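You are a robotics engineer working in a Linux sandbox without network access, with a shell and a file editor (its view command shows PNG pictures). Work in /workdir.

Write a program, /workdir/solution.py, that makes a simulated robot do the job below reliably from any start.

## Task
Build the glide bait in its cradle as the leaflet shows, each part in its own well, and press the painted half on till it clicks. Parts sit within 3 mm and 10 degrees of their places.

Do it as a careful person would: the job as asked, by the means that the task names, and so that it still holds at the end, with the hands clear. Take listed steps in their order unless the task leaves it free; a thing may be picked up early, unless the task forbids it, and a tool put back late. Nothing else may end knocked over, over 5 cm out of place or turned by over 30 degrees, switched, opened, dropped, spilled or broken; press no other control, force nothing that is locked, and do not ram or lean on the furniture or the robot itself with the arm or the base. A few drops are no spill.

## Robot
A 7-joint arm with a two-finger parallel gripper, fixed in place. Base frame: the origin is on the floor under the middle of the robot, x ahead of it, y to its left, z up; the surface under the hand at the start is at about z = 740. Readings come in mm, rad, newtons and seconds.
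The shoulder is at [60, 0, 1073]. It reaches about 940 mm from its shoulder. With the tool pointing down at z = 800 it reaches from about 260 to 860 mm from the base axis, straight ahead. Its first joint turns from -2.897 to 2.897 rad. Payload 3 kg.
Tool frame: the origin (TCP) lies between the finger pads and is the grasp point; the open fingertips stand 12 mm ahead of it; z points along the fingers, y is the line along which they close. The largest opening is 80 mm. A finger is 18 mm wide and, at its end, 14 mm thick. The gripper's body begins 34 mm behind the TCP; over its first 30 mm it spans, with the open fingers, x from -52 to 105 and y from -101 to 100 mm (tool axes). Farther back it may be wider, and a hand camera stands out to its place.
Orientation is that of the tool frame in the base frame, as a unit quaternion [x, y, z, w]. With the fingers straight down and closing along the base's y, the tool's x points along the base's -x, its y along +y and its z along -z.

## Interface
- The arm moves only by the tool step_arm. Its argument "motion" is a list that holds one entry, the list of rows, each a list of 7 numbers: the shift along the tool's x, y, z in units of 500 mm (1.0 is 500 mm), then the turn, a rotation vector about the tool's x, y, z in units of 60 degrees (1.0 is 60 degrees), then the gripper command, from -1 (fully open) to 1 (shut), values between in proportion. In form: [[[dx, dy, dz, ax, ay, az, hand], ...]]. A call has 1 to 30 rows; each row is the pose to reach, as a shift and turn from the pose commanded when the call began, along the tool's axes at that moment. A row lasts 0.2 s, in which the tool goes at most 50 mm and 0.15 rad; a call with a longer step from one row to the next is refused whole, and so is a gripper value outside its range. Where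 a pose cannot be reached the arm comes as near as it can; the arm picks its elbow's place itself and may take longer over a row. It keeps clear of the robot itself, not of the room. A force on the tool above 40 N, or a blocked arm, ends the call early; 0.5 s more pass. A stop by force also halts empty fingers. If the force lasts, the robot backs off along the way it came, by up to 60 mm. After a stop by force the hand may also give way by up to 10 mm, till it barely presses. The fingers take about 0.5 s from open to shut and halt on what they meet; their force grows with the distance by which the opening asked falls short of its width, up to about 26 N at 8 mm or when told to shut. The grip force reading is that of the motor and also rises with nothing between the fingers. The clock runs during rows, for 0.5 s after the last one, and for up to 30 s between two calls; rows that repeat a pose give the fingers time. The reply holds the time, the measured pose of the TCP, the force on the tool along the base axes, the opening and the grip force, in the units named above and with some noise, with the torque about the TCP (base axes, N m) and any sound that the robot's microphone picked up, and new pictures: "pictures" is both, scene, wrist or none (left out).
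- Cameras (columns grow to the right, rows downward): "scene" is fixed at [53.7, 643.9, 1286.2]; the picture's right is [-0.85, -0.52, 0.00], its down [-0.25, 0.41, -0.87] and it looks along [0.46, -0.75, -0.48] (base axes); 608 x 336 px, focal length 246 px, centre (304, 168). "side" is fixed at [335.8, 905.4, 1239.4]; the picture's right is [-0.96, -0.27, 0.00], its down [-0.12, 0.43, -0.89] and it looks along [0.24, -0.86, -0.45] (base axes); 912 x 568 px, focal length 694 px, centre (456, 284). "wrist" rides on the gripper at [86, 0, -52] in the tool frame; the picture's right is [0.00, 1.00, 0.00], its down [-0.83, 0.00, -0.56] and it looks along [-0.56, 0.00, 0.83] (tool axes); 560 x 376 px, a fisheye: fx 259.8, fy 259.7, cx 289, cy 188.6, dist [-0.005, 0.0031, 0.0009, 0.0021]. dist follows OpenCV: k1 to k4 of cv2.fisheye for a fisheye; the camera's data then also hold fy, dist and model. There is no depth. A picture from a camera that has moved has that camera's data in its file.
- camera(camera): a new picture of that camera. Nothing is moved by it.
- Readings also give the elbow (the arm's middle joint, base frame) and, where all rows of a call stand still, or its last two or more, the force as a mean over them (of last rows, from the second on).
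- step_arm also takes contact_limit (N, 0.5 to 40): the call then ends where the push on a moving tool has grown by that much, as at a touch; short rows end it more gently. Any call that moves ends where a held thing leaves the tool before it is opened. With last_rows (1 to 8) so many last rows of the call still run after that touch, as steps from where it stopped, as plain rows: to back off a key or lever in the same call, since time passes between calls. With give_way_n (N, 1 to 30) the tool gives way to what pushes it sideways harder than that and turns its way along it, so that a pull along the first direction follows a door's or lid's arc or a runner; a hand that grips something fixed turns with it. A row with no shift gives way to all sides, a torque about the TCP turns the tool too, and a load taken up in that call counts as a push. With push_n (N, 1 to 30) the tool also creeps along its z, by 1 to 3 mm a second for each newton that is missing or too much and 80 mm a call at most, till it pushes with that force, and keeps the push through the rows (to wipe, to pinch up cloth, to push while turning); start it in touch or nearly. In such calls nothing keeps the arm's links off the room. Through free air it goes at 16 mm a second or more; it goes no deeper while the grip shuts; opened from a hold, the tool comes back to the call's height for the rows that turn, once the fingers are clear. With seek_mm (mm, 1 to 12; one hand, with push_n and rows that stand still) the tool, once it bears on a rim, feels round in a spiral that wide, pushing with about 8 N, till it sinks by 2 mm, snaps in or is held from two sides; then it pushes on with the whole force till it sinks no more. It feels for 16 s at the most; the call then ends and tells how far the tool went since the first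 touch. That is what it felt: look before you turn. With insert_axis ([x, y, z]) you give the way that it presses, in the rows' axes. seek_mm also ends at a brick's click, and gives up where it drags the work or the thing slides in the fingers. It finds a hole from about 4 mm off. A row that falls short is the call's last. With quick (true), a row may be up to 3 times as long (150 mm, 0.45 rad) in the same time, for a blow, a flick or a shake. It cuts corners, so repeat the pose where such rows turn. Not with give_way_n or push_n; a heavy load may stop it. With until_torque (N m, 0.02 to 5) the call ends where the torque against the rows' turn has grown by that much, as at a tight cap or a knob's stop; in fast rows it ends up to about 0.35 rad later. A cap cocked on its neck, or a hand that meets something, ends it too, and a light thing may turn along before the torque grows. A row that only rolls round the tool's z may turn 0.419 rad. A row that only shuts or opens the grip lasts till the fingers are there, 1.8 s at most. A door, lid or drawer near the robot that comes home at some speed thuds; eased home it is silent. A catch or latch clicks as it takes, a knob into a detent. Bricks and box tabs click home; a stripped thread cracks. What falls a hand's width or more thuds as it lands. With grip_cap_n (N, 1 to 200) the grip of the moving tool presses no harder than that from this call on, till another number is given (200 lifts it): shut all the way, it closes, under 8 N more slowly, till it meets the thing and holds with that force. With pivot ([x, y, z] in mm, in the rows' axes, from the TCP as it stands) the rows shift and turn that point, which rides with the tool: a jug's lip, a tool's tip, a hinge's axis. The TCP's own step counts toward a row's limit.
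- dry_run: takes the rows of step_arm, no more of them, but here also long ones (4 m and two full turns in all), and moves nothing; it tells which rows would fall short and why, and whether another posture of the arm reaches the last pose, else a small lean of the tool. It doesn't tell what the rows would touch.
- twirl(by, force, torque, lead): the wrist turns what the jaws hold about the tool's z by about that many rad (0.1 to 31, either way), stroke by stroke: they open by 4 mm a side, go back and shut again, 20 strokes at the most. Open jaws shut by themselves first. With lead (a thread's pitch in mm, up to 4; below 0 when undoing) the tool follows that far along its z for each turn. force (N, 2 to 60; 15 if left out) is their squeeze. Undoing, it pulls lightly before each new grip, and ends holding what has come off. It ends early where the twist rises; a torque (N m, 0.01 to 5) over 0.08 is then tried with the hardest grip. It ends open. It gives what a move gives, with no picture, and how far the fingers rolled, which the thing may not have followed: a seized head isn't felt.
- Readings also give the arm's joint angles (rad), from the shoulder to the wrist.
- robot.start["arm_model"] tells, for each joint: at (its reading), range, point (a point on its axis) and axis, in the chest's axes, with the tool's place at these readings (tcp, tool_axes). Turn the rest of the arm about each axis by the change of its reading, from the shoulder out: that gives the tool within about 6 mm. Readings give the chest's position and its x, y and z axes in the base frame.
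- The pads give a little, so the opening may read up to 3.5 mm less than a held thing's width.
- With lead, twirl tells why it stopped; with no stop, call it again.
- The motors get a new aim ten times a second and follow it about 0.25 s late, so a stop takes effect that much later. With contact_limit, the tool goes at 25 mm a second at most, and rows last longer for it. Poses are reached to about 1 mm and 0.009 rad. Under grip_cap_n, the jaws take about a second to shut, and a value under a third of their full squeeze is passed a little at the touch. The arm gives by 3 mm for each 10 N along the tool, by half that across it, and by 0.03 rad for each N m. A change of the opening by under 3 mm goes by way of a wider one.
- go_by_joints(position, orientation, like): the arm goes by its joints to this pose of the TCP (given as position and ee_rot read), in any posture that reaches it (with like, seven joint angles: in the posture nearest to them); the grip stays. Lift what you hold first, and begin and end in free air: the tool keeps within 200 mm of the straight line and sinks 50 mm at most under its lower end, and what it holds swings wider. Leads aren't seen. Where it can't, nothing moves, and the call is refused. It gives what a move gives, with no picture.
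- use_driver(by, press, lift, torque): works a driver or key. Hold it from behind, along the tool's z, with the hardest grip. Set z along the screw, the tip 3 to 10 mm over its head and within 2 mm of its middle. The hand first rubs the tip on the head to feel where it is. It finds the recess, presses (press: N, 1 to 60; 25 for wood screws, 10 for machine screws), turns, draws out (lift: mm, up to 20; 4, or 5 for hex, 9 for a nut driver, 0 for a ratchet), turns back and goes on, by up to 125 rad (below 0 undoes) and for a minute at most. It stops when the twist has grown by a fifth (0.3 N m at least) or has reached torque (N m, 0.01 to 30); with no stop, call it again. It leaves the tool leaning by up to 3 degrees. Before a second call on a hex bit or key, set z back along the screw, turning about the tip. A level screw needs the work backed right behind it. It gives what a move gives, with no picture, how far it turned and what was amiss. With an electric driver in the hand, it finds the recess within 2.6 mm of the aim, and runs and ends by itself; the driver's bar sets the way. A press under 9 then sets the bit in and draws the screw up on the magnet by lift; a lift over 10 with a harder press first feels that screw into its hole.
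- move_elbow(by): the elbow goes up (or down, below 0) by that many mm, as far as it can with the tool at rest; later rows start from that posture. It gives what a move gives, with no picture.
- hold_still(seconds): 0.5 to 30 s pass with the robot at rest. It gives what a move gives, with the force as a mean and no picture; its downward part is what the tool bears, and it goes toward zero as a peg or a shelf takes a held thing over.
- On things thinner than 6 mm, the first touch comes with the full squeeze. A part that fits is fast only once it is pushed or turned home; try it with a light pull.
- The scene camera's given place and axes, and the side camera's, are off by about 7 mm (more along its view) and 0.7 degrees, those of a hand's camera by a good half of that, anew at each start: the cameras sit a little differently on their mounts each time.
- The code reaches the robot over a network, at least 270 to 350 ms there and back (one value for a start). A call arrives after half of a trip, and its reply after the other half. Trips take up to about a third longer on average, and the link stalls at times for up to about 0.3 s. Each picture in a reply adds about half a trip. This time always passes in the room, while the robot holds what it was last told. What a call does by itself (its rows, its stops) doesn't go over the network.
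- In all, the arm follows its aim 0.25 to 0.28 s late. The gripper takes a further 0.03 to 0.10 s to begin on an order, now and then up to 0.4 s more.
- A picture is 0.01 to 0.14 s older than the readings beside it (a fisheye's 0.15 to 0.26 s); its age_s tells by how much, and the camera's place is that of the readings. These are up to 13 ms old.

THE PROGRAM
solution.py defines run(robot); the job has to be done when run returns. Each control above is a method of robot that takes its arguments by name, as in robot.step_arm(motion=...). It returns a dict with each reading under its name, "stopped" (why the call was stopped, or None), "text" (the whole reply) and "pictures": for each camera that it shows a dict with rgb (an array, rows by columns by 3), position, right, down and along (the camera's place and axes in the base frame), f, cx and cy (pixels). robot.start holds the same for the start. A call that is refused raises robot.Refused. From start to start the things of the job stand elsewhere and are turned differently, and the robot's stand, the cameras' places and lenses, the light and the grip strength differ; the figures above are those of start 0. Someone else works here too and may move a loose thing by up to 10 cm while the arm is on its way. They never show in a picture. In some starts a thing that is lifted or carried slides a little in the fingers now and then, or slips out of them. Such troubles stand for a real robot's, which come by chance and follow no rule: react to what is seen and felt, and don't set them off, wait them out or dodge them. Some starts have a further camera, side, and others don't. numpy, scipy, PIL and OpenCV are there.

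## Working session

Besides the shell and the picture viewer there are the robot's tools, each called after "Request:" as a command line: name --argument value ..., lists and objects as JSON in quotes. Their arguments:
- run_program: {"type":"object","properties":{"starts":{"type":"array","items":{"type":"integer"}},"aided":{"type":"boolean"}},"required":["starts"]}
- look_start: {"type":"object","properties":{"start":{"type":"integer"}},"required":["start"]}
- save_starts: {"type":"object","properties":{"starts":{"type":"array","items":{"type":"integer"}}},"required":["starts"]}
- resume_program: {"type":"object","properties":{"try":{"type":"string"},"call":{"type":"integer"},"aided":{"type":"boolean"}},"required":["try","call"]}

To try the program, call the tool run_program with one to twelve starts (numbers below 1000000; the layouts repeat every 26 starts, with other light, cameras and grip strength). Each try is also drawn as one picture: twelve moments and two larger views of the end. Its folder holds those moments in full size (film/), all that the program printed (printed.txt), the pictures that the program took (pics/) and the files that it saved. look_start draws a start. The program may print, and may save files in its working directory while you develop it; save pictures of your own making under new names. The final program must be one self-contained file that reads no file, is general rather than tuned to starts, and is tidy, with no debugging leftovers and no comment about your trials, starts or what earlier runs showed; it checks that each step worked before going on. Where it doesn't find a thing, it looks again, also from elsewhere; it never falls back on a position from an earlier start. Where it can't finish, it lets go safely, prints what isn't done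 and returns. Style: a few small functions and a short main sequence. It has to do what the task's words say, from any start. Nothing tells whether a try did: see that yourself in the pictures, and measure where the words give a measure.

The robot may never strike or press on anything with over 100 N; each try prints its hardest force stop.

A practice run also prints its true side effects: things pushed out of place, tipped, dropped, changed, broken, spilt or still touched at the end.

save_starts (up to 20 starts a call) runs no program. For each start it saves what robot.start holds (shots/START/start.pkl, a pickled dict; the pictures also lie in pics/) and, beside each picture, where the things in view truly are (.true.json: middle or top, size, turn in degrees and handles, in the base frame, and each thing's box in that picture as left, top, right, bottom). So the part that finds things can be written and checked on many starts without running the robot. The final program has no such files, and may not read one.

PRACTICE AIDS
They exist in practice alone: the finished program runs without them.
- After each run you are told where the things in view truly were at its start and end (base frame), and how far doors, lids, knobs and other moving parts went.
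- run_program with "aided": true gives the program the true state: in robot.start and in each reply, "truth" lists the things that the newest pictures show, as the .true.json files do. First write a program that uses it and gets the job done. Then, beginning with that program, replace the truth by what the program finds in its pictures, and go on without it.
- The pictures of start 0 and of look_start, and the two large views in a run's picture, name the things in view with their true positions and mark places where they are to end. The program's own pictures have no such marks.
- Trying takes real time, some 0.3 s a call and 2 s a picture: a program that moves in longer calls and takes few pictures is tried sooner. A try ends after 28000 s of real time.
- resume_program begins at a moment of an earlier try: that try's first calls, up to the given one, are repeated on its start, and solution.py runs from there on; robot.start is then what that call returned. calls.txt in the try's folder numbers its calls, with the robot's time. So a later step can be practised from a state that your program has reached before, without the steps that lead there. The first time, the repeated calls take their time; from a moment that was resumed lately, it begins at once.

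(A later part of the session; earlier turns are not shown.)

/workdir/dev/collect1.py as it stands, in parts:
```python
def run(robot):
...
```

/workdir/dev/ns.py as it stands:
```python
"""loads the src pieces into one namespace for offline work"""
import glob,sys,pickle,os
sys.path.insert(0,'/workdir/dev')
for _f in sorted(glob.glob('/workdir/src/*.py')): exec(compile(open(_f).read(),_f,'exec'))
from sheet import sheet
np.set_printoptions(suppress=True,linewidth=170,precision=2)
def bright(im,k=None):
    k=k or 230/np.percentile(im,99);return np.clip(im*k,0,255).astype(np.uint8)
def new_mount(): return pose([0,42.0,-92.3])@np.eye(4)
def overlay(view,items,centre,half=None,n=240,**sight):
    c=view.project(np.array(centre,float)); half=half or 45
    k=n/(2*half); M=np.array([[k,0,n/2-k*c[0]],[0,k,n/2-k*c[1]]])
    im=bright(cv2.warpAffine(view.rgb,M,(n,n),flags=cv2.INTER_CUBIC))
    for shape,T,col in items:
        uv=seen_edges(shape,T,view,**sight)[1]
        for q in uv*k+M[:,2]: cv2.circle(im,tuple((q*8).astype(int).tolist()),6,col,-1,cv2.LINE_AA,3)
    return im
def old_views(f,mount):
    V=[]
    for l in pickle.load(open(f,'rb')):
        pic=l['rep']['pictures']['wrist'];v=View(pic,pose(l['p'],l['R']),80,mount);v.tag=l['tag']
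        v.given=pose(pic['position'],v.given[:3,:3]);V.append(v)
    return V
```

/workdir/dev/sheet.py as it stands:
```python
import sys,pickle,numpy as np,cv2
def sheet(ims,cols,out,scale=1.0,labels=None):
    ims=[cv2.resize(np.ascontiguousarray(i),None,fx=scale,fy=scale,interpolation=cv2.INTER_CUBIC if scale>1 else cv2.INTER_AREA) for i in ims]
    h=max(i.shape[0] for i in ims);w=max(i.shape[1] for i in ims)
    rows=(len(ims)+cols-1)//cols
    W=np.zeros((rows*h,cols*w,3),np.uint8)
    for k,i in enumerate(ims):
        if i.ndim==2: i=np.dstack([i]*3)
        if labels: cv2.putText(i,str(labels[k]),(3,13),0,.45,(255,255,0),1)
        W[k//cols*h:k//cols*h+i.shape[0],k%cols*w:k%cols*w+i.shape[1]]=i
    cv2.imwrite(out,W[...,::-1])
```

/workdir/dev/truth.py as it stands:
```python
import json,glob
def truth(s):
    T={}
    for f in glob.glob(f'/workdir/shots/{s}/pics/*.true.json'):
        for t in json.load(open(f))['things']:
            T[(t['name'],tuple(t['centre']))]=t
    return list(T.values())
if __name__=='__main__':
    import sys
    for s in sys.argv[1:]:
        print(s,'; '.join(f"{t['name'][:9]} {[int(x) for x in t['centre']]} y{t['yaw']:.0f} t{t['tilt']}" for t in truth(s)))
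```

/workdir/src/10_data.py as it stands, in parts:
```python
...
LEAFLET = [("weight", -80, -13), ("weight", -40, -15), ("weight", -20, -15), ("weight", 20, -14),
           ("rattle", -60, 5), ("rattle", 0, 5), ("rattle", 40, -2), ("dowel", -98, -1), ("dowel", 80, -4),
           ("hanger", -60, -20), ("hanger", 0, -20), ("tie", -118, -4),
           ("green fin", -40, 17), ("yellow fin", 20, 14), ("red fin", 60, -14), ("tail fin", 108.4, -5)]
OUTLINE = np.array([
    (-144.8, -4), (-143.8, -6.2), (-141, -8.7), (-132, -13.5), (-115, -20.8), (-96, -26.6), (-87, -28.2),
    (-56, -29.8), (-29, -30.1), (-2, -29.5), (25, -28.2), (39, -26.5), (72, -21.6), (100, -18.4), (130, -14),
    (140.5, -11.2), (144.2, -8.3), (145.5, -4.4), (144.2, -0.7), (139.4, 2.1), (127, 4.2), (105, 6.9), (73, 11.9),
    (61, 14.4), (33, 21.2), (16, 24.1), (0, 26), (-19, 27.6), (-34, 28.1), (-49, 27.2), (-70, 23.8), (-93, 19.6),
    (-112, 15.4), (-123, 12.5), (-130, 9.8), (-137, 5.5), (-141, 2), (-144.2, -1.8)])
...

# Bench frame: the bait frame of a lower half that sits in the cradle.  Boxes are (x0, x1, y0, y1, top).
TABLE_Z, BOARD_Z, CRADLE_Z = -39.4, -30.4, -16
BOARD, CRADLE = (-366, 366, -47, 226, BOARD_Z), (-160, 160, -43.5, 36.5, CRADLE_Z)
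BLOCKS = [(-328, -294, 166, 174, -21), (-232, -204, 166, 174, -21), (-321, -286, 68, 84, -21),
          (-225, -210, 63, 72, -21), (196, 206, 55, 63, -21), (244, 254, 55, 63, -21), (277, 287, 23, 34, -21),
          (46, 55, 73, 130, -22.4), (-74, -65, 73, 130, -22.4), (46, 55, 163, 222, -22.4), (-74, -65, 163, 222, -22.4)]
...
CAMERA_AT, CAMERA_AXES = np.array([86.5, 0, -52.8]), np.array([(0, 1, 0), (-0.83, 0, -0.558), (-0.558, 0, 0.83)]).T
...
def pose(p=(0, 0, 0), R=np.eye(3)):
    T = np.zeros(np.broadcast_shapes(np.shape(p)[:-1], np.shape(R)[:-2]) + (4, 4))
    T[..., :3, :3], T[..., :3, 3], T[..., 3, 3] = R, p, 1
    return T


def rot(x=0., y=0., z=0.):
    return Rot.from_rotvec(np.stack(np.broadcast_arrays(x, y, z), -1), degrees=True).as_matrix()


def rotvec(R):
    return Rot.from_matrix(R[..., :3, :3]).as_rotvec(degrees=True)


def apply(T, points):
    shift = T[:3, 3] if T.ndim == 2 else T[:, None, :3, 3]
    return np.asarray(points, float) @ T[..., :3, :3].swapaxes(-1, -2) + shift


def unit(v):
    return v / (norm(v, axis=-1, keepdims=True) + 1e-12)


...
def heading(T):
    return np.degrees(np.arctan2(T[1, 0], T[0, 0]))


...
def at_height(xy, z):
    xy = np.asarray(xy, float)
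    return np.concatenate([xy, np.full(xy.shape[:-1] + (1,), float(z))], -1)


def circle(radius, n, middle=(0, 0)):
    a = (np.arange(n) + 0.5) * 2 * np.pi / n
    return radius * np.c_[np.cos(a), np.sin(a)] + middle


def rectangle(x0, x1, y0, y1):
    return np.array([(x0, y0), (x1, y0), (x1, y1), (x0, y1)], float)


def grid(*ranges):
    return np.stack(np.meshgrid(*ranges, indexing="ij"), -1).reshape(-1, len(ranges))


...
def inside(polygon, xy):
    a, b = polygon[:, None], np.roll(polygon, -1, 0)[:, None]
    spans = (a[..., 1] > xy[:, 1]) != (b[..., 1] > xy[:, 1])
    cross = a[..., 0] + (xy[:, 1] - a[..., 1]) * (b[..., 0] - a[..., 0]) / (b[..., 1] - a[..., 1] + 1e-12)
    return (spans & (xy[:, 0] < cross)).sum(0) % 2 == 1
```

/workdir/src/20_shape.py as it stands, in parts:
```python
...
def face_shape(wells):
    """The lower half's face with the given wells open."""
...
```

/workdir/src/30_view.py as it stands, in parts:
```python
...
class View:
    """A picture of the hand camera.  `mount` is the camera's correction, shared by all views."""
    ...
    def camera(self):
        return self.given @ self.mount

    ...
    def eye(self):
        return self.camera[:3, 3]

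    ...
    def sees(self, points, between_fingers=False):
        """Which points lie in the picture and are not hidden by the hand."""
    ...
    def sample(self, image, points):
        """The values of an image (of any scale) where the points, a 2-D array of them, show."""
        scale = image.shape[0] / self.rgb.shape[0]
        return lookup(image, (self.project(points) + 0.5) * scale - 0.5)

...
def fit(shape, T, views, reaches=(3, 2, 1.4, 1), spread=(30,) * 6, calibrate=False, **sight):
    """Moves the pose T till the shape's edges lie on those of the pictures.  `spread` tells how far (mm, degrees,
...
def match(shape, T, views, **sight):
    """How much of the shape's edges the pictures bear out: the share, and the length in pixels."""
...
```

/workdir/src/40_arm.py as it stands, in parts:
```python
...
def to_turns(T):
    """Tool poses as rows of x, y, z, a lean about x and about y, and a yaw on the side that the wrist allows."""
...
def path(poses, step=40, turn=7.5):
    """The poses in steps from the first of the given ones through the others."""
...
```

Request:
run_program --starts '[0,9,12,19]' --aided true

```text
start 0: the program ran to its end; ended at 66 s after 25 calls; force stops 0; side effects: none; picture: runs/008_start0/film.png
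truly, at the start (base frame, mm): lower bait half middle [661.0, 49.0, 765.0], turned -90.0 degrees; grey lead weight middle [492.0, -214.0, 746.0], turned -91.0 degrees; grey lead weight middle [688.0, -318.0, 758.0], turned 177.0 degrees; grey lead weight middle [671.0, -151.0, 758.0], turned 145.0 degrees; grey lead weight middle [648.0, -239.0, 758.0], turned -127.0 degrees; brass rattle middle [604.0, -284.0, 758.0], turned 156.0 degrees; brass rattle middle [739.0, -327.0, 749.0], turned 147.0 degrees; brass rattle middle [615.0, -328.0, 749.0], turned -90.0 degrees; blue dowel middle [800.0, -151.0, 749.0], turned -116.0 degrees; blue dowel middle [610.0, -174.0, 758.0], turned -76.0 degrees; short hook hanger middle [796.0, -185.0, 750.0], turned 66.0 degrees; short hook hanger middle [577.0, -204.0, 754.0], turned 57.0 degrees; long line tie middle [497.0, -365.0, 749.0], turned 53.0 degrees; green back fin middle [616.0, 447.0, 745.0], turned 125.0 degrees; yellow back fin middle [721.0, 440.0, 747.0], turned 47.0 degrees; red belly fin middle [659.0, 325.0, 754.0], turned -71.0 degrees
truly, at the end (base frame, mm): lower bait half middle [661.0, 49.0, 765.0], turned -90.0 degrees; grey lead weight middle [492.0, -214.0, 746.0], turned -91.0 degrees; grey lead weight middle [688.0, -318.0, 758.0], turned 177.0 degrees; grey lead weight middle [671.0, -151.0, 758.0], turned 145.0 degrees; grey lead weight middle [648.0, -239.0, 758.0], turned -127.0 degrees; brass rattle middle [604.0, -284.0, 758.0], turned 156.0 degrees; brass rattle middle [739.0, -327.0, 749.0], turned 147.0 degrees; brass rattle middle [615.0, -328.0, 749.0], turned -90.0 degrees; blue dowel middle [800.0, -151.0, 749.0], turned -116.0 degrees; blue dowel middle [610.0, -174.0, 758.0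], turned -76.0 degrees; short hook hanger middle [796.0, -185.0, 750.0], turned 66.0 degrees; short hook hanger middle [577.0, -204.0, 754.0], turned 57.0 degrees; long line tie middle [497.0, -365.0, 749.0], turned 53.0 degrees; green back fin middle [616.0, 447.0, 745.0], turned 125.0 degrees; yellow back fin middle [721.0, 440.0, 747.0], turned 47.0 degrees; red belly fin middle [659.0, 325.0, 754.0], turned -71.0 degrees
calls 25 pictures 26 cpu 1 wall 63 sim 65.5

start 9: the program ran to its end; ended at 62 s after 25 calls; force stops 0; side effects: none; picture: runs/008_start9/film.png
truly, at the start (base frame, mm): lower bait half middle [468.0, 537.0, 765.0], turned -45.0 degrees; grey lead weight middle [762.0, 255.0, 749.0], turned -111.0 degrees; grey lead weight middle [750.0, 321.0, 758.0], turned 45.0 degrees; grey lead weight middle [759.0, 189.0, 749.0], turned -27.0 degrees; grey lead weight middle [660.0, 155.0, 749.0], turned 98.0 degrees; brass rattle middle [661.0, 456.0, 758.0], turned -142.0 degrees; brass rattle middle [670.0, 494.0, 758.0], turned 179.0 degrees; brass rattle middle [742.0, 421.0, 758.0], turned 131.0 degrees; blue dowel middle [779.0, 285.0, 749.0], turned -162.0 degrees; blue dowel middle [647.0, 377.0, 758.0], turned 106.0 degrees; short hook hanger middle [631.0, 319.0, 754.0], turned -137.0 degrees; short hook hanger middle [705.0, 378.0, 754.0], turned 140.0 degrees; long line tie middle [601.0, 173.0, 749.0], turned 113.0 degrees; green back fin middle [331.0, 744.0, 754.0], turned -179.0 degrees; yellow back fin middle [221.0, 640.0, 754.0], turned -59.0 degrees; red belly fin middle [186.0, 711.0, 754.0], turned -168.0 degrees
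truly, at the end (base frame, mm): lower bait half middle [468.0, 537.0, 765.0], turned -45.0 degrees; grey lead weight middle [762.0, 255.0, 749.0], turned -111.0 degrees; grey lead weight middle [750.0, 321.0, 758.0], turned 45.0 degrees; grey lead weight middle [759.0, 189.0, 749.0], turned -27.0 degrees; grey lead weight middle [660.0, 155.0, 749.0], turned 98.0 degrees; brass rattle middle [661.0, 456.0, 758.0], turned -142.0 degrees; brass rattle middle [670.0, 494.0, 758.0], turned 179.0 degrees; brass rattle middle [742.0, 421.0, 758.0], turned 131.0 degrees; blue dowel middle [779.0, 285.0, 749.0], turned -162.0 degrees; blue dowel middle [647.0, 377.0, 758.0], turned 106.0 degrees; short hook hanger middle [631.0, 319.0, 754.0], turned -137.0 degrees; short hook hanger middle [705.0, 378.0, 754.0], turned 140.0 degrees; long line tie middle [601.0, 173.0, 749.0], turned 113.0 degrees; green back fin middle [331.0, 744.0, 754.0], turned -179.0 degrees; yellow back fin middle [221.0, 640.0, 754.0], turned -59.0 degrees; red belly fin middle [186.0, 711.0, 754.0], turned -168.0 degrees
calls 25 pictures 26 cpu 1 wall 61 sim 61.7

start 12: the program ran to its end; ended at 62 s after 25 calls; force stops 0; side effects: none; picture: runs/008_start12/film.png
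truly, at the start (base frame, mm): lower bait half middle [503.0, 502.0, 765.0], turned -45.0 degrees; grey lead weight middle [692.0, 182.0, 758.0], turned -44.0 degrees; grey lead weight middle [775.0, 443.0, 749.0], turned 125.0 degrees; grey lead weight middle [597.0, 283.0, 758.0], turned -110.0 degrees; grey lead weight middle [627.0, 375.0, 758.0], turned -146.0 degrees; brass rattle middle [798.0, 353.0, 758.0], turned 137.0 degrees; brass rattle middle [733.0, 198.0, 749.0], turned -105.0 degrees; brass rattle middle [694.0, 141.0, 746.0], turned -135.0 degrees; blue dowel middle [589.0, 172.0, 749.0], turned 49.0 degrees; short hook hanger middle [700.0, 267.0, 754.0], turned -89.0 degrees; short hook hanger middle [760.0, 232.0, 750.0], turned 77.0 degrees; long line tie middle [730.0, 302.0, 758.0], turned -28.0 degrees; green back fin middle [236.0, 588.0, 754.0], turned 125.0 degrees; yellow back fin middle [161.0, 796.0, 745.0], turned -27.0 degrees; red belly fin middle [252.0, 726.0, 754.0], turned 18.0 degrees; orange tail fin middle [339.0, 771.0, 758.0], turned 89.0 degrees
truly, at the end (base frame, mm): lower bait half middle [503.0, 502.0, 765.0], turned -45.0 degrees; grey lead weight middle [692.0, 182.0, 758.0], turned -44.0 degrees; grey lead weight middle [775.0, 443.0, 749.0], turned 125.0 degrees; grey lead weight middle [597.0, 283.0, 758.0], turned -110.0 degrees; grey lead weight middle [627.0, 375.0, 758.0], turned -146.0 degrees; brass rattle middle [798.0, 353.0, 758.0], turned 137.0 degrees; brass rattle middle [733.0, 198.0, 749.0], turned -105.0 degrees; brass rattle middle [694.0, 141.0, 746.0], turned -135.0 degrees; blue dowel middle [819.0, 199.0, 749.0], turned -137.0 degrees; blue dowel middle [589.0, 172.0, 749.0], turned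 49.0 degrees; short hook hanger middle [700.0, 267.0, 754.0], turned -89.0 degrees; short hook hanger middle [760.0, 232.0, 750.0], turned 77.0 degrees; long line tie middle [730.0, 302.0, 758.0], turned -28.0 degrees; green back fin middle [236.0, 588.0, 754.0], turned 125.0 degrees; yellow back fin middle [161.0, 796.0, 745.0], turned -27.0 degrees; red belly fin middle [252.0, 726.0, 754.0], turned 18.0 degrees
calls 25 pictures 26 cpu 1 wall 61 sim 62.1

start 19: the program ran to its end; ended at 62 s after 25 calls; force stops 0; side effects: none; picture: runs/008_start19/film.png
truly, at the start (base frame, mm): lower bait half middle [661.0, -51.0, 765.0], turned -90.0 degrees; grey lead weight middle [489.0, -268.0, 746.0], turned 88.0 degrees; grey lead weight middle [496.0, -409.0, 746.0], turned -92.0 degrees; grey lead weight middle [717.0, -265.0, 758.0], turned -95.0 degrees; grey lead weight middle [649.0, -334.0, 758.0], turned -57.0 degrees; brass rattle middle [649.0, -446.0, 749.0], turned 18.0 degrees; brass rattle middle [775.0, -410.0, 758.0], turned 85.0 degrees; brass rattle middle [570.0, -363.0, 758.0], turned 152.0 degrees; blue dowel middle [731.0, -465.0, 749.0], turned 92.0 degrees; blue dowel middle [776.0, -300.0, 758.0], turned 29.0 degrees; short hook hanger middle [547.0, -310.0, 754.0], turned -19.0 degrees; short hook hanger middle [541.0, -439.0, 752.0], turned 163.0 degrees; long line tie middle [578.0, -233.0, 758.0], turned 177.0 degrees; green back fin middle [757.0, 262.0, 754.0], turned -150.0 degrees; yellow back fin middle [632.0, 175.0, 758.0], turned -98.0 degrees; red belly fin middle [578.0, 216.0, 754.0], turned 96.0 degrees
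truly, at the end (base frame, mm): lower bait half middle [661.0, -51.0, 765.0], turned -90.0 degrees; grey lead weight middle [489.0, -268.0, 746.0], turned 88.0 degrees; grey lead weight middle [496.0, -409.0, 746.0], turned -92.0 degrees; grey lead weight middle [717.0, -265.0, 758.0], turned -95.0 degrees; grey lead weight middle [649.0, -334.0, 758.0], turned -57.0 degrees; brass rattle middle [649.0, -446.0, 749.0], turned 18.0 degrees; brass rattle middle [775.0, -410.0, 758.0], turned 85.0 degrees; brass rattle middle [570.0, -363.0, 758.0], turned 152.0 degrees; blue dowel middle [731.0, -465.0, 749.0], turned 92.0 degrees; blue dowel middle [776.0, -300.0, 758.0], turned 29.0 degrees; short hook hanger middle [547.0, -310.0, 754.0], turned -19.0 degrees; short hook hanger middle [541.0, -439.0, 752.0], turned 163.0 degrees; long line tie middle [578.0, -233.0, 758.0], turned 177.0 degrees; green back fin middle [757.0, 262.0, 754.0], turned -150.0 degrees; yellow back fin middle [632.0, 175.0, 758.0], turned -98.0 degrees; red belly fin middle [578.0, 216.0, 754.0], turned 96.0 degrees
calls 25 pictures 26 cpu 1 wall 63 sim 62.1
```

```bash
cd /workdir && cat >> dev/ns.py <<'E'
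def load(run):
    L=pickle.load(open(glob.glob(f'/workdir/runs/{run}*/log.pkl')[0] if not run.endswith('.pkl') else run,'rb'))
    for l in L:
        for p in l[2]['pictures'].values(): p['rgb']=cv2.imdecode(p['rgb'],1)
    return L
def views_of(L,mount=None):
    mount=pose(CAMERA_AT@CAMERA_AXES) if mount is None else mount;V=[]
    for k,(name,kw,r,tag) in enumerate(L):
        if r['pictures']:
            v=View(r['pictures']['wrist'],pose(r['position'],Rot.from_quat(r['ee_rot']).as_matrix()),r['opening'],mount);v.tag=tag;v.k=k;V.append(v)
    return V
from truth import truth
def true_bench(s):
    t=[t for t in truth(s) if t['name'].startswith('lower')][0]
    return pose([*t['centre'][:2],773],rot(z=t['yaw']))@pose([0,-103,6.4])
E
cat > /tmp/t.py <<'E'
exec(open('/workdir/dev/ns.py').read())
ims=[]
for s in (0,9,12,19):
    V=views_of(load(f'008_start{s}'));ims+=[V[1].rgb,V[2].rgb,V[4].rgb]
sheet(ims,3,'/tmp/a.png',0.9)
E
python3 /tmp/t.py
```

```text
(no output)
```

View /tmp/a.png

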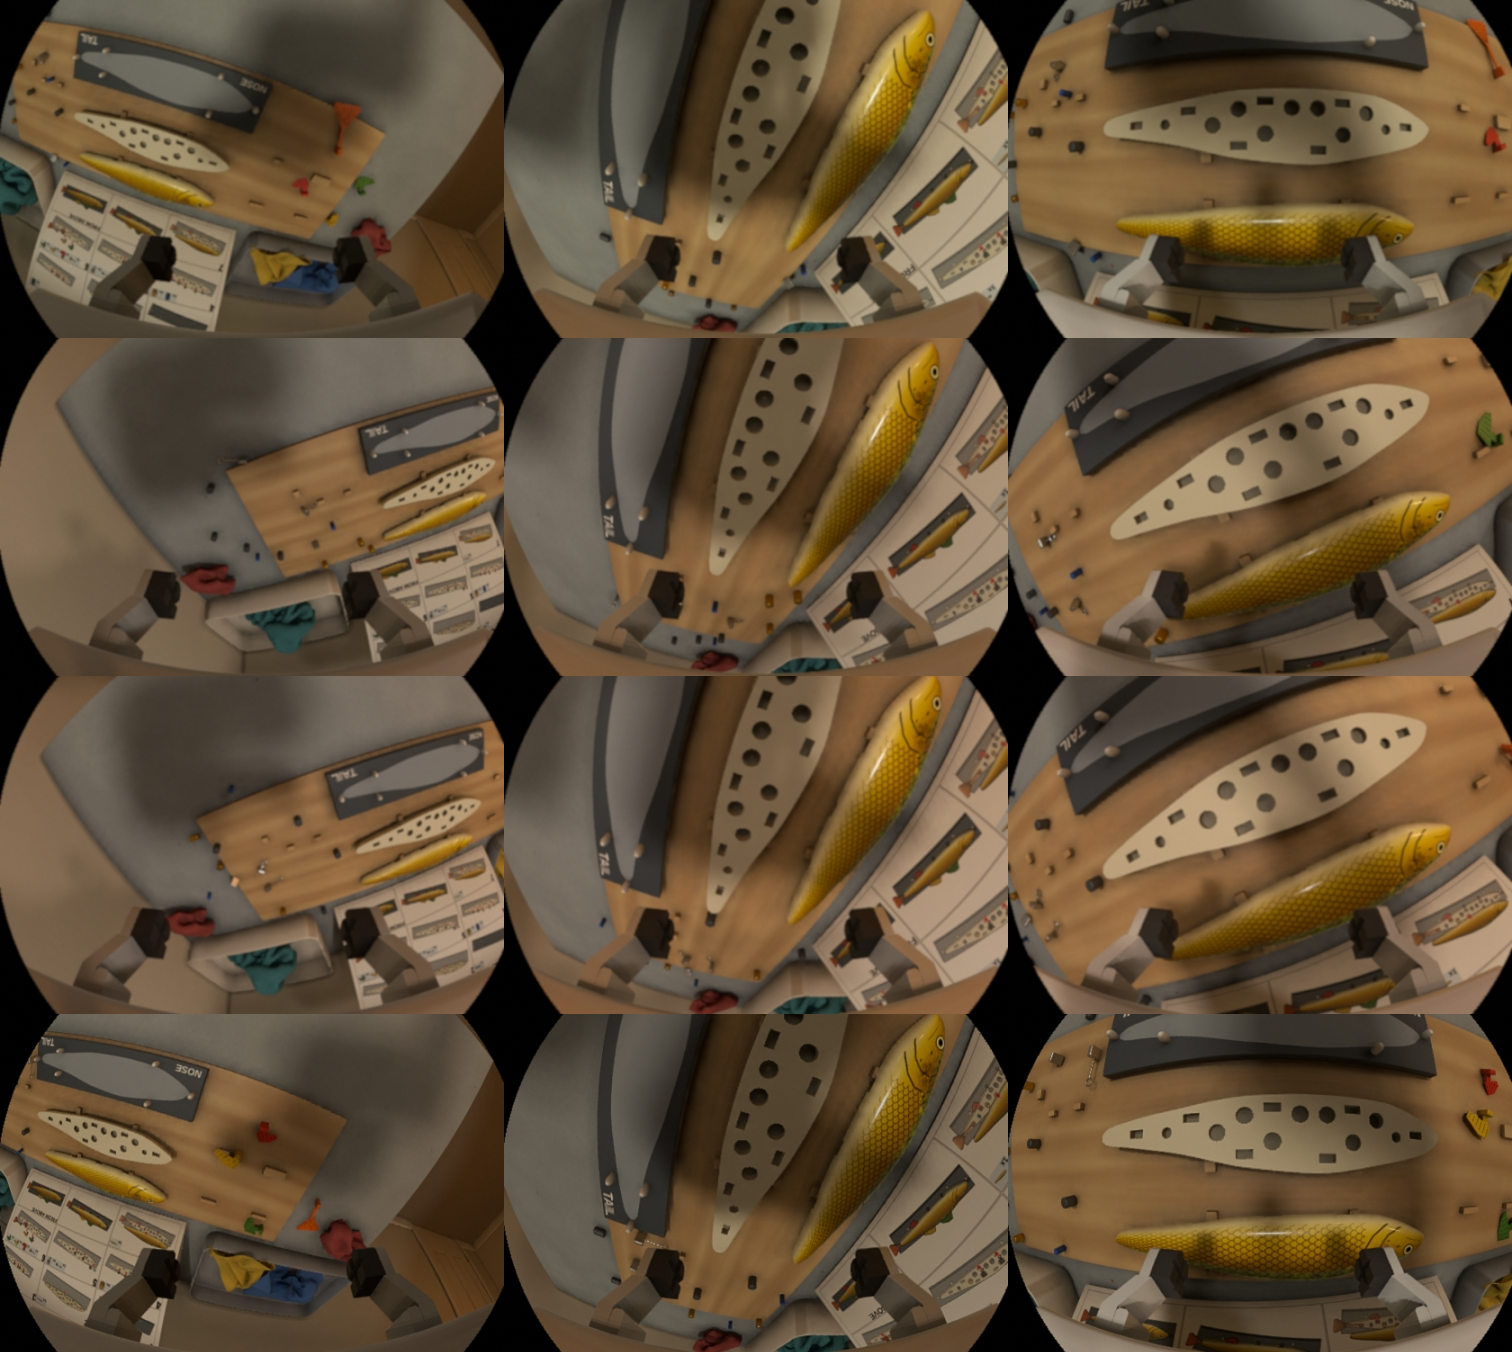

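```bash
cd /workdir && cat > /tmp/t.py <<'E'
exec(open('/workdir/dev/ns.py').read())
for s in (0,9):
    L=load(f'008_start{s}')
    for name,kw,r,tag in L[:12]:
        T=pose(r['position'],Rot.from_quat(r['ee_rot']).as_matrix())
        print(tag,len(kw['motion'][0]) if kw else 0,r['t'],to_turns(T),np.array(r['joint angles']),r['stopped'],[k for k in r if k not in L[1][2]])
print(L[4][2]['text'])
E
python3 /tmp/t.py
```

```text
 0 0.0 [ 318.5 -260.7 1072.6    0.    -0.     0. ] [-0.46 -0.59 -0.31  2.61 -0.19  1.11 -0.63] None ['arm_model']
over 15 3.8 [ 538.4   193.9  1021.1     0.11    0.02   21.9 ] [ 0.06 -0.04  0.33  2.25  0.02  0.93 -0.01] None []
cal 15 7.9 [668.9   28.2  878.5   -0.19   0.13 -69.89] [ 0.02  0.44  0.03  1.99 -0.02  0.71  1.28] None []
cal 6 10.2 [694.    -9.3  834.4   24.23  13.92 -60.1 ] [-0.3   0.74  0.23  1.61  0.26  1.11  0.79] None []
cal 11 13.4 [729.4   48.3  855.2   -0.09  28.02  -0.12] [-0.08  1.01  0.26  1.04 -0.17  1.6   0.15] None []
cal 8 16.1 [664.7   48.3  880.2    0.21  -9.76  -0.23] [-0.19  0.4   0.26  2.13 -0.24  0.46  0.26] None []
cal 13 19.8 [664.6   71.6  878.8    0.19   0.31  80.1 ] [-0.43  0.52  0.57  1.98 -0.39  0.76 -1.03] None []
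cal 7 22.3 [648.4  115.7  835.7  -27.58  -4.95  99.95] [-0.05  0.59  0.38  1.93 -0.9   0.95 -0.82] None []
survey 16 26.6 [736.9  394.3  887.     0.11  -0.     0.  ] [ 0.34  1.03  0.35  0.98 -0.32  1.18  0.65] None []
survey 4 28.5 [692.5  439.9  885.2    0.11   0.     0.11] [ 0.39  0.97  0.36  1.1  -0.33  1.12  0.74] None []
survey 6 30.8 [572.7  439.8  885.7    0.11   0.     0.11] [ 0.33  0.65  0.43  1.69 -0.34  0.87  0.91] None []
survey 7 33.3 [573.4  269.   886.1    0.11   0.     0.11] [ 0.06  0.39  0.43  2.11 -0.25  0.69  0.65] None []
 0 0.0 [ 179.8  433.1 1094.1    0.    -0.     0. ] [ 1.28 -0.31  0.02  2.35  0.01  1.11  1.3 ] None ['arm_model']
over 13 3.4 [ 537.7   193.2  1018.9     0.02   -0.11   22.01] [ 0.96 -0.04 -0.57  2.25 -0.03  0.92  0.02] None []
cal 12 6.9 [489.2  529.5  879.5   -0.09   0.14 -25.07] [ 1.25  0.68 -0.42  1.66  0.34  0.88  1.13] None []
cal 6 9.2 [532.8  520.1  835.2    7.35  27.15 -15.16] [ 0.85  0.96 -0.18  1.2   0.57  1.33  0.75] None []
cal 11 11.5 [522.9  558.6  847.6   -8.75  22.68  20.85] [ 0.85  1.31 -0.09  0.49  0.26  1.73  0.44] None ['out of reach, approached as far as the arm can']
cal 8 14.4 [469.7  539.5  879.7    7.17  -7.09  45.1 ] [ 1.11  0.56 -0.19  1.85  0.14  0.56  0.05] None []
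cal 13 18.1 [454.3  555.5  877.     0.05   0.1  124.97] [ 0.88  0.63  0.09  1.67 -0.07  0.84 -1.19] None []
cal 7 20.5 [413.9  575.7  834.9  -16.31 -22.76 144.85] [ 1.19  0.75 -0.08  1.6  -0.53  0.95 -1.06] None []
survey 16 24.8 [258.2  755.4  885.5   -0.15   0.06  45.13] [ 1.36  0.99 -0.09  1.    0.08  1.15  0.5 ] None []
survey 4 26.6 [204.1  775.8  885.2   -0.15   0.06  45.13] [ 1.43  1.04 -0.07  0.91  0.07  1.19  0.58] None []
survey 4 28.5 [129.9  750.   888.3   -0.21  -0.09  45.13] [ 1.55  0.86 -0.1   1.24  0.09  1.05  0.65] None []
survey 7 30.9 [250.   631.8  887.9   -0.15   0.06  45.13] [ 1.39  0.56 -0.13  1.77  0.09  0.82  0.44] None []
t: 11.5
position: [522.9, 558.6, 847.6]
ee_rot: [-0.177, 0.962, -0.039, -0.207]
ft_force: [0.7, -0.9, -0.3]
wrist_torque: [0.03, -0.01, 0.0]
opening: 79.8
gripper_force: 0.1
joint angles: [0.848, 1.311, -0.087, 0.489, 0.264, 1.731, 0.436]
elbow: [278.0, 239.4, 1073.8]
out of reach, approached as far as the arm can: row 6 (row 6: the arm is stretched; short by 6.0 mm and 0.07 rad)
joints allow a turn about the tool's z of: [1.571, -4.189]
chest position: [-0.0, 0.1, 1073.0]
chest axes: [[1.0, 0.0, 0.0], [0.0, 1.0, 0.0], [0.0, 0.0, 1.0]]
```

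```bash
cd /workdir && cat >> dev/ns.py <<'E'
def calibrated(run,s):
    f=f'/workdir/dev/cache/{run}_mount.pkl';V=views_of(load(run))
    if os.path.exists(f): V[0].mount[:],T=pickle.load(open(f,'rb'));return V,T
    L=[v for v in V if v.tag=='cal'];face=face_shape(LEAFLET)
    T=fit(face,true_bench(s)@pose([0,103,-6.4]),L,(10,7,5,3,2,1.4,1,1),calibrate=True)
    print(s,T[:3,3],rotvec(T),V[0].mount[:3,3]-CAMERA_AT@CAMERA_AXES,rotvec(V[0].mount),np.round(match(face,T,L),2))
    for v in L: del v.tensor
    pickle.dump((V[0].mount,T),open(f,'wb'));return V,T
E
mkdir -p dev/cache; cat > /tmp/t.py <<'E'
exec(open('/workdir/dev/ns.py').read())
np.set_printoptions(precision=2)
ims=[]
for s in (0,9,12,19):
    V,T=calibrated(f'008_start{s}',s);B=true_bench(s)
    G=np.stack(np.meshgrid(np.arange(-560,600,1.),np.arange(400,-230,-1.)),-1)
    P=apply(B,at_height(G,-30).reshape(-1,3)).reshape(*G.shape[:2],3)
    best=np.zeros(G.shape[:2]);M=np.zeros(G.shape[:2]+(3,),np.uint8)
    for v in V:
        if v.tag!='survey':continue
        w=unit(v.eye-P)[...,2]*v.sees(P);m=w>best;best[m]=w[m];M[m]=v.sample(v.rgb,P)[m]
    M=bright(M)
    for x0,x1,y0,y1,_ in BLOCKS+[BOARD,CRADLE,(-210,210,262,262,0)]: cv2.rectangle(M,(int(x0+560),int(400-y0)),(int(x1+560),int(400-y1)),(0,255,255),1)
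    ims.append(M)
sheet(ims,2,'/tmp/a.png',0.85)
E
python3 /tmp/t.py
```

```text
0 [661.97  49.53 773.21] [  0.29  -0.38 -89.74] [ 3.06 -0.65 -5.27] [ 0.32  0.22 -0.29] [   0.96 8359.16]
9 [468.05 538.19 773.81] [  0.31  -0.18 -44.69] [-1.02  0.63 -1.53] [-0.62  0.25 -0.59] [   0.95 8495.94]
12 [503.7  503.1  774.34] [  0.61  -0.57 -43.44] [1.67 2.75 3.83] [-0.6   0.87 -1.  ] [   0.96 8575.35]
19 [661.88 -50.27 773.07] [  0.04  -0.04 -89.71] [-1.38  0.98  2.32] [-0.17  0.09  0.03] [   0.98 8502.32]
```

View /tmp/a.png

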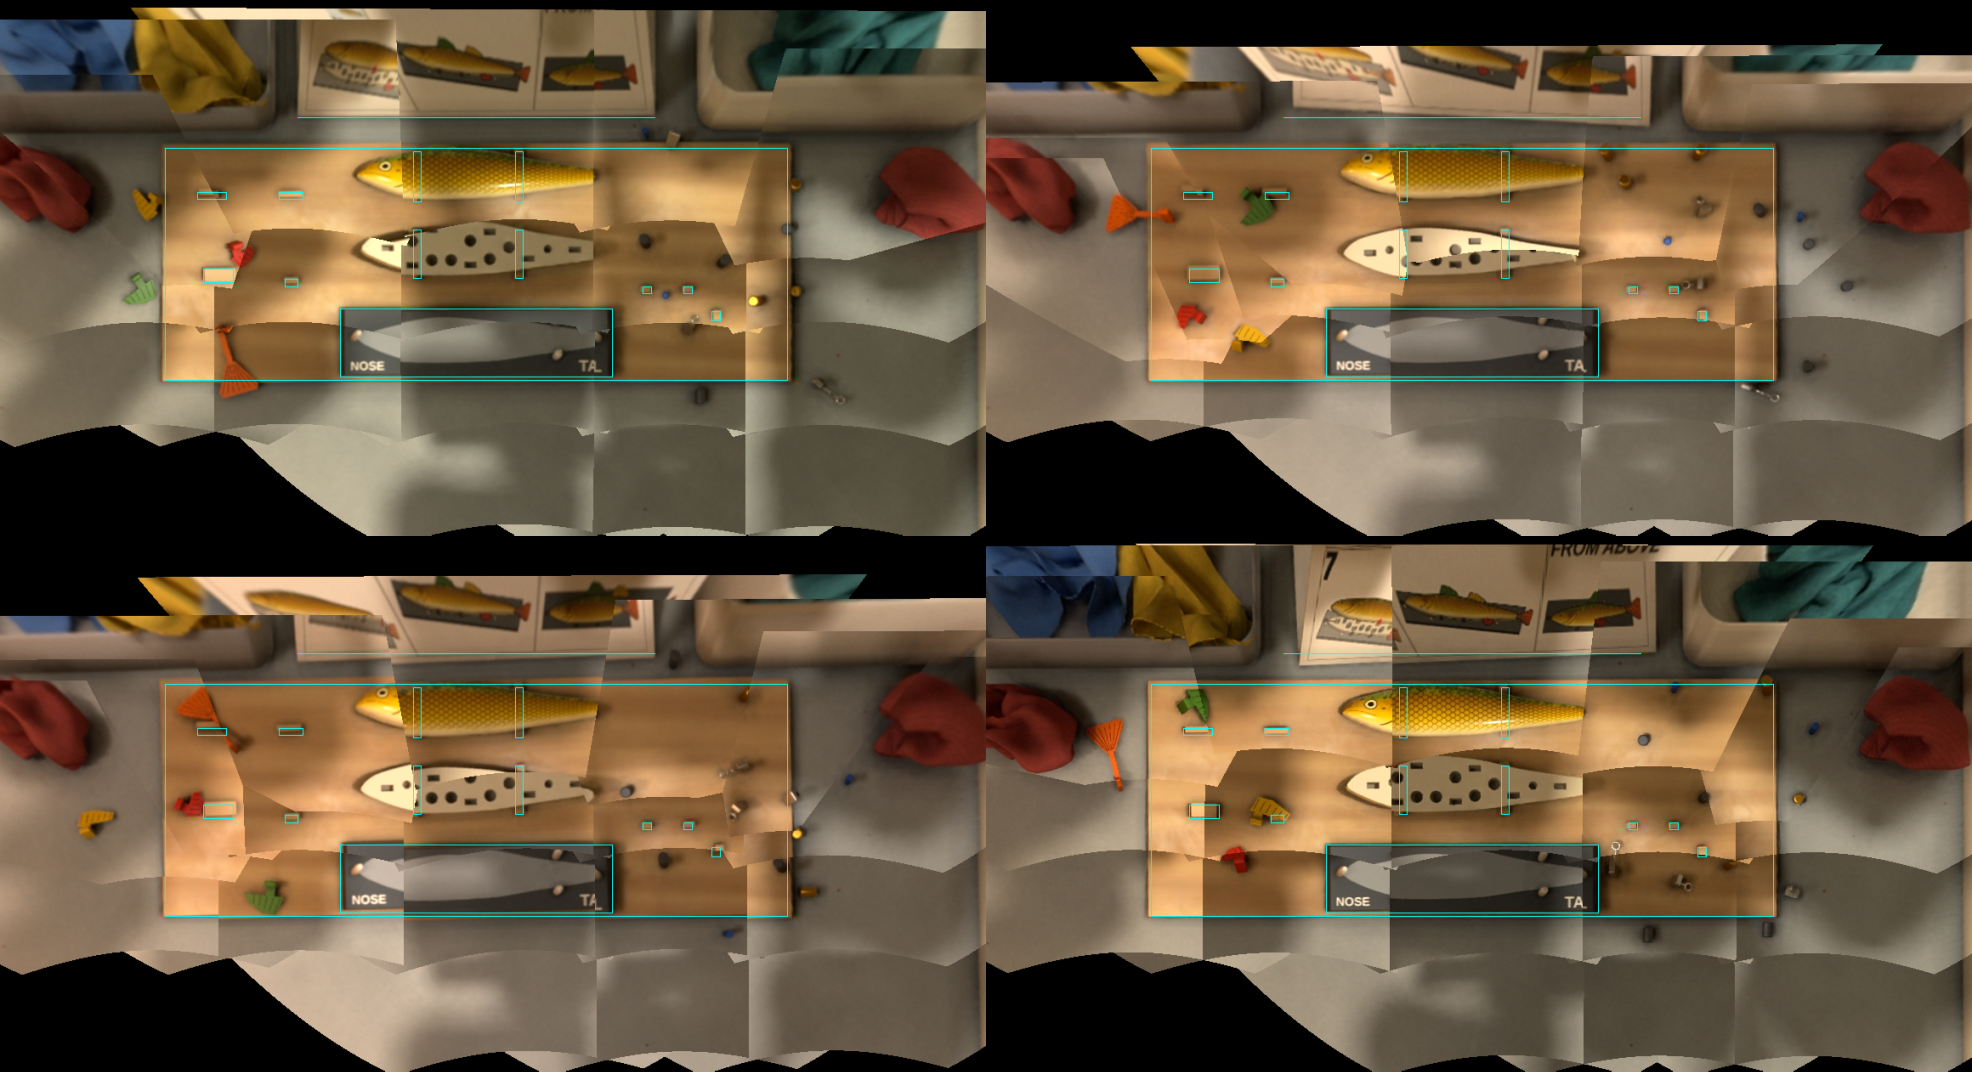

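```bash
cd /workdir && cat > /tmp/t.py <<'E'
exec(open('/workdir/dev/ns.py').read())
np.set_printoptions(precision=2)
for s in (0,9,12,19):
    run=f'008_start{s}';V,T=calibrated(run,s);face=face_shape(LEAFLET)
    L=[v for v in V if v.tag=='cal' or v.tag=='survey' and v.sees(apply(T,face.points)).mean()>.6 and norm(v.eye-T[:3,3])<260]
    for k in range(2):
        T=fit(face,T,L,(3,2,1.4,1,1),calibrate=True)
        print(s,len(L),T[:3,3],rotvec(T),V[0].mount[:3,3]-CAMERA_AT@CAMERA_AXES,rotvec(V[0].mount),np.round(match(face,T,L),2))
    print('   single:',*[ '%.2f'%norm(fit(face,T,[v],(1.4,1),spread=(30,30,.01,.01,.01,30))[:3,3]-T[:3,3]) for v in L])
    pickle.dump((V[0].mount,T),open(f'dev/cache/{run}_mount.pkl','wb'))
E
python3 /tmp/t.py
```

```text
0 8 [661.96  49.5  773.17] [  0.52  -0.48 -90.32] [ 3.37 -0.81 -5.2 ] [0.27 0.   0.24] [    0.96 10826.33]
0 8 [661.96  49.5  773.17] [  0.52  -0.48 -90.32] [ 3.37 -0.81 -5.2 ] [0.27 0.   0.24] [    0.96 10826.33]
   single: 0.07 0.09 0.30 0.11 0.35 0.13 0.22 0.21
9 9 [468.05 538.19 773.94] [  0.48  -0.27 -45.11] [-0.39  0.89 -1.79] [-0.53 -0.05 -0.25] [    0.96 11754.95]
9 9 [468.05 538.19 773.94] [  0.48  -0.27 -45.11] [-0.39  0.89 -1.79] [-0.53 -0.05 -0.25] [    0.96 11754.95]
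   single: 0.50 0.19 0.40 0.28 0.34 1.01 0.30 0.21 0.32
12 8 [503.77 503.03 774.29] [  0.93  -0.39 -44.99] [2.57 2.71 3.75] [-0.63  0.2   0.42] [    0.96 11036.2 ]
12 8 [503.77 503.03 774.29] [  0.93  -0.39 -44.99] [2.57 2.71 3.75] [-0.63  0.2   0.42] [    0.96 11036.2 ]
   single: 0.37 0.43 0.69 0.11 0.25 0.38 0.05 0.32
19 8 [661.86 -50.28 773.07] [  0.28  -0.2  -90.07] [-1.06  0.7   2.27] [-0.27 -0.1   0.35] [    0.98 11033.77]
19 8 [661.86 -50.28 773.07] [  0.28  -0.2  -90.07] [-1.06  0.7   2.27] [-0.27 -0.1   0.35] [    0.98 11033.77]
   single: 0.22 0.16 0.24 0.14 0.03 0.07 0.16 0.09
```

```bash
cd /workdir && cat > src/32_find.py <<'E'
# ------------------------------------------------------------------------------------------------- finding things
def plane_points(frame, xs, ys, z):
    """A map of points on a level plane: rows go with y, columns with x."""
    xy = np.stack(np.meshgrid(xs, ys), -1)
    return apply(frame, at_height(xy, z))


def likeness(name, yaw, size=110, scale=4):
    """A rough top view of one of the three large things on the wooden board, and the mask of what counts in it."""
    xy = grid(*[(np.arange(size) - (size - 1) / 2) * scale] * 2)[:, ::-1] @ rot(z=yaw)[:2, :2]
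    image, body = np.tile(np.float32((150, 105, 60)), (len(xy), 1)), inside(OUTLINE, xy)
    if name == "cradle":
        plate = inside(rectangle(*CRADLE[:4]), xy)
        image[plate], image[body] = (55, 55, 55), (105, 105, 105)
        body = plate
    else:
        image[body] = {"lower half": (185, 165, 125), "painted half": (165, 120, 15)}[name]
    if name == "lower half":
        image[(norm(xy[:, None] - [well[1:] for well in LEAFLET], axis=2) < 6).any(1)] = (70, 60, 45)
    mask = cv2.dilate(body.reshape(size, size).astype(np.uint8), np.ones((7, 7)))
    return np.log(image.reshape(size, size, 3) + 10), mask


def spot(name, view, z, scale=4):
    """The pose in which the large thing looks most like the picture, and how like it is (1 at best)."""
    xs, ys = (view.eye[k] + np.arange(-800, 800, scale) for k in (0, 1))
    points = plane_points(np.eye(4), xs, ys, z)
    top = np.log(view.sample(cv2.GaussianBlur(view.rgb, (0, 0), 1), points).astype(np.float32) + 10)
    unseen = ~view.sees(points)
    top[unseen] = top[~unseen].mean(0) + np.random.default_rng(0).normal(0, 0.3, (unseen.sum(), 3))
    best = (-1, None)
    for yaw in range(0, 360, 4):
        image, mask = likeness(name, yaw)
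        x, y, w, h = cv2.boundingRect(mask)
        scores = cv2.matchTemplate(top, image[y:y + h, x:x + w], cv2.TM_CCOEFF_NORMED, mask=mask[y:y + h, x:x + w])
        _, score, _, (i, j) = cv2.minMaxLoc(np.nan_to_num(scores, posinf=0))
        if score > best[0]:
            middle = (len(mask) - 1) / 2
            best = score, pose((xs[i] + (middle - x) * scale, ys[j] + (middle - y) * scale, z), rot(z=yaw))
    return best[::-1]


E
cat > /tmp/t.py <<'E'
exec(open('/workdir/dev/ns.py').read())
import time
np.set_printoptions(precision=1)
for s in (0,9,12,19):
    V=views_of(load(f'008_start{s}'));B=true_bench(s)
    for name,z in (('cradle',763),('lower half',773),('painted half',762)):
        t=time.time();T,sc=spot(name,V[1],z);D=inv(B)@T;print(s,name,'%.2f'%sc,D[:2,3],'%.0f'%heading(D),'%.1fs'%(time.time()-t))
E
python3 /tmp/t.py
```

```text
0 cradle 0.58 [-2.4  5.9] -2 11.9s
0 lower half 0.57 [  1.6 109.9] -2 13.2s
0 painted half 0.57 [ -2.4 213.9] -2 15.0s
9 cradle 0.52 [ 6.6 -1. ] -3 13.3s
9 lower half 0.55 [  0.9 100.8] 1 17.1s
9 painted half 0.55 [-13.2 205.5] -3 17.2s
12 cradle 0.62 [  8.7 -11.2] 1 16.1s
12 lower half 0.59 [ 0.2 93.4] 1 17.6s
12 painted half 0.58 [ -5.5 200.9] 1 15.0s
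19 cradle 0.61 [-4.7 -1.1] 2 12.7s
19 lower half 0.65 [ -0.7 102.9] 2 16.9s
19 painted half 0.60 [ -4.7 206.9] -2 13.0s
```

```bash
cd /workdir && cat > src/32_find.py <<'E'
# ------------------------------------------------------------------------------------------------- finding things
def plane_points(frame, xs, ys, z):
    """A map of points on a level plane: rows go with y, columns with x."""
    return apply(frame, at_height(np.stack(np.meshgrid(xs, ys), -1), z))


def likeness(name, scale):
    """A rough top view of one of the three large things on the wooden board."""
    xs, ys = np.arange(-168, 168.), np.arange(-48, 48.) if name == "cradle" else np.arange(-40, 40.)
    xy = grid(ys, xs)[:, ::-1]
    image = np.tile(np.float32((150, 105, 60)), (len(xy), 1))
    if name == "cradle":
        image[inside(rectangle(*CRADLE[:4]), xy)] = (55, 55, 55)
    image[inside(OUTLINE, xy)] = COLOURS[name]
    if name == "lower half":
        image[(norm(xy[:, None] - [well[1:] for well in LEAFLET], axis=2) < 6).any(1)] = (70, 60, 45)
    image = cv2.GaussianBlur(image.reshape(len(ys), len(xs), 3), (0, 0), 2)
    return np.log(cv2.resize(image, None, fx=1 / scale, fy=1 / scale, interpolation=cv2.INTER_AREA) + 10)


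def spot(name, view, z, scale=4):
    """The pose in which the large thing looks most like the picture, and how like it is (1 at best)."""
    span, image, best = np.arange(-700, 701, scale), likeness(name, scale), (-1, None)
    frame = pose(at_height(view.eye[:2] + 150 * unit(view.camera[:2, 2]), 0))
    points = plane_points(frame, span, span, z)
    top = np.log(view.sample(cv2.GaussianBlur(view.rgb, (0, 0), 0.7), points).astype(np.float32) + 10)
    unseen = ~view.sees(points)
    top[unseen] = top[~unseen].mean(0) + np.random.default_rng(0).normal(0, 0.3, (unseen.sum(), 3))
    for yaw in range(0, 180, 3):
        turned = cv2.warpAffine(top, cv2.getRotationMatrix2D((len(span) // 2,) * 2, yaw, 1), top.shape[:2],
                                borderMode=cv2.BORDER_REFLECT)
        for flip in (0, 1):
            scores = cv2.matchTemplate(turned, np.rot90(image, 2 * flip).copy(), cv2.TM_CCOEFF_NORMED)
            _, score, _, corner = cv2.minMaxLoc(scores)
            if score > best[0]:
                xy = span[0] + scale * (corner + (np.array(image.shape[1::-1]) - 1) / 2)
                best = score, frame @ pose(R=rot(z=yaw)) @ pose((*xy, z), rot(z=180 * flip))
    return best[::-1]


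E
python3 - <<'E'
s=open('/workdir/src/10_data.py').read()
s=s.replace('''
# Bench frame:''','''COLOURS = {"cradle": (105, 105, 105), "lower half": (185, 165, 125), "painted half": (165, 120, 15)}

# Bench frame:''')
open('/workdir/src/10_data.py','w').write(s)
E
python3 /tmp/t.py
```

```text
0 cradle 0.70 [-2.9  4.8] -0 3.6s
0 lower half 0.75 [  1.1 108.8] -0 3.2s
0 painted half 0.65 [  1.1 208.8] -0 3.7s
9 cradle 0.64 [ 7.1 -2.7] -0 3.7s
9 lower half 0.72 [ -0.9 101.3] -0 3.4s
9 painted half 0.62 [ -8.9 205.3] -0 3.3s
12 cradle 0.74 [ 6.1 -9.5] -0 3.6s
12 lower half 0.74 [-1.9 94.5] -0 3.6s
12 painted half 0.65 [ -9.9 198.5] -0 3.8s
19 cradle 0.70 [-4.9 -2.1] -0 3.6s
19 lower half 0.79 [ -0.9 101.9] -0 3.6s
19 painted half 0.67 [ -0.9 205.9] -0 3.2s
```

```bash
cd /workdir && cat > /tmp/t.py <<'E'
exec(open('/workdir/dev/ns.py').read())
import time
from scipy.ndimage import median_filter
np.set_printoptions(precision=1)
xs,ys=np.arange(-520,560,1.),np.arange(-200,310,1.)
def oddness(view,B):
    P=plane_points(B,xs,ys,-30)
    off=P-view.eye;w=view.sees(P)*np.clip((-unit(off)[...,2]-0.55)/0.3,0,1)*(200/norm(off,axis=2))**2
    r,c=np.nonzero(w);box=np.s_[r.min():r.max()+1,c.min():c.max()+1]
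    top=np.log(view.sample(cv2.GaussianBlur(view.rgb,(0,0),.6),P[box]).astype(np.float32)+8)
    small=cv2.resize(top,None,fx=1/3,fy=1/3,interpolation=cv2.INTER_AREA)
    ds=[]
    for ax in (0,1):
        t=cv2.resize(top,None,fx=1/3 if ax else 1,fy=1 if ax else 1/3,interpolation=cv2.INTER_AREA)
        m=median_filter(t,size=(1,31,1) if ax else (31,1,1),mode='reflect')
        d=top-cv2.resize(m,top.shape[1::-1]);g=d.mean(2,keepdims=True)
        ds.append(np.sqrt(g[...,0]**2+4*((d-g)**2).sum(2)))
    o=np.zeros(w.shape,np.float32);o[box]=np.minimum(*ds);col=np.zeros(w.shape+(3,),np.float32);col[box]=top
    return o,w,col
ims=[]
for s in (0,9,12,19):
    V,T=calibrated(f'008_start{s}',s);B=true_bench(s);t=time.time()
    S=0;W=1e-3;C=0
    for v in V:
        if v.tag=='survey':
            o,w,col=oddness(v,B);S=S+w*np.minimum(o,.8);W=W+w;C=C+w[...,None]*col
    O=S/W;print(time.time()-t)
    im=np.dstack([np.clip(O*500,0,255).astype(np.uint8)]*3);im[O>.25]=(255,255,0)
    for t in truth(s):
        p=apply(inv(B),t['centre']);cv2.circle(im,(int(p[0]-xs[0]),int(p[1]-ys[0])),17,(255,0,0),1)
    ims+=[im[::-1],bright(np.exp(C/W[...,None])-8)[::-1]]
sheet(ims,2,'/tmp/a.png',.9)
E
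python3 /tmp/t.py
```

```text
8.114335298538208
6.747189044952393
8.073410511016846
8.799463748931885
```

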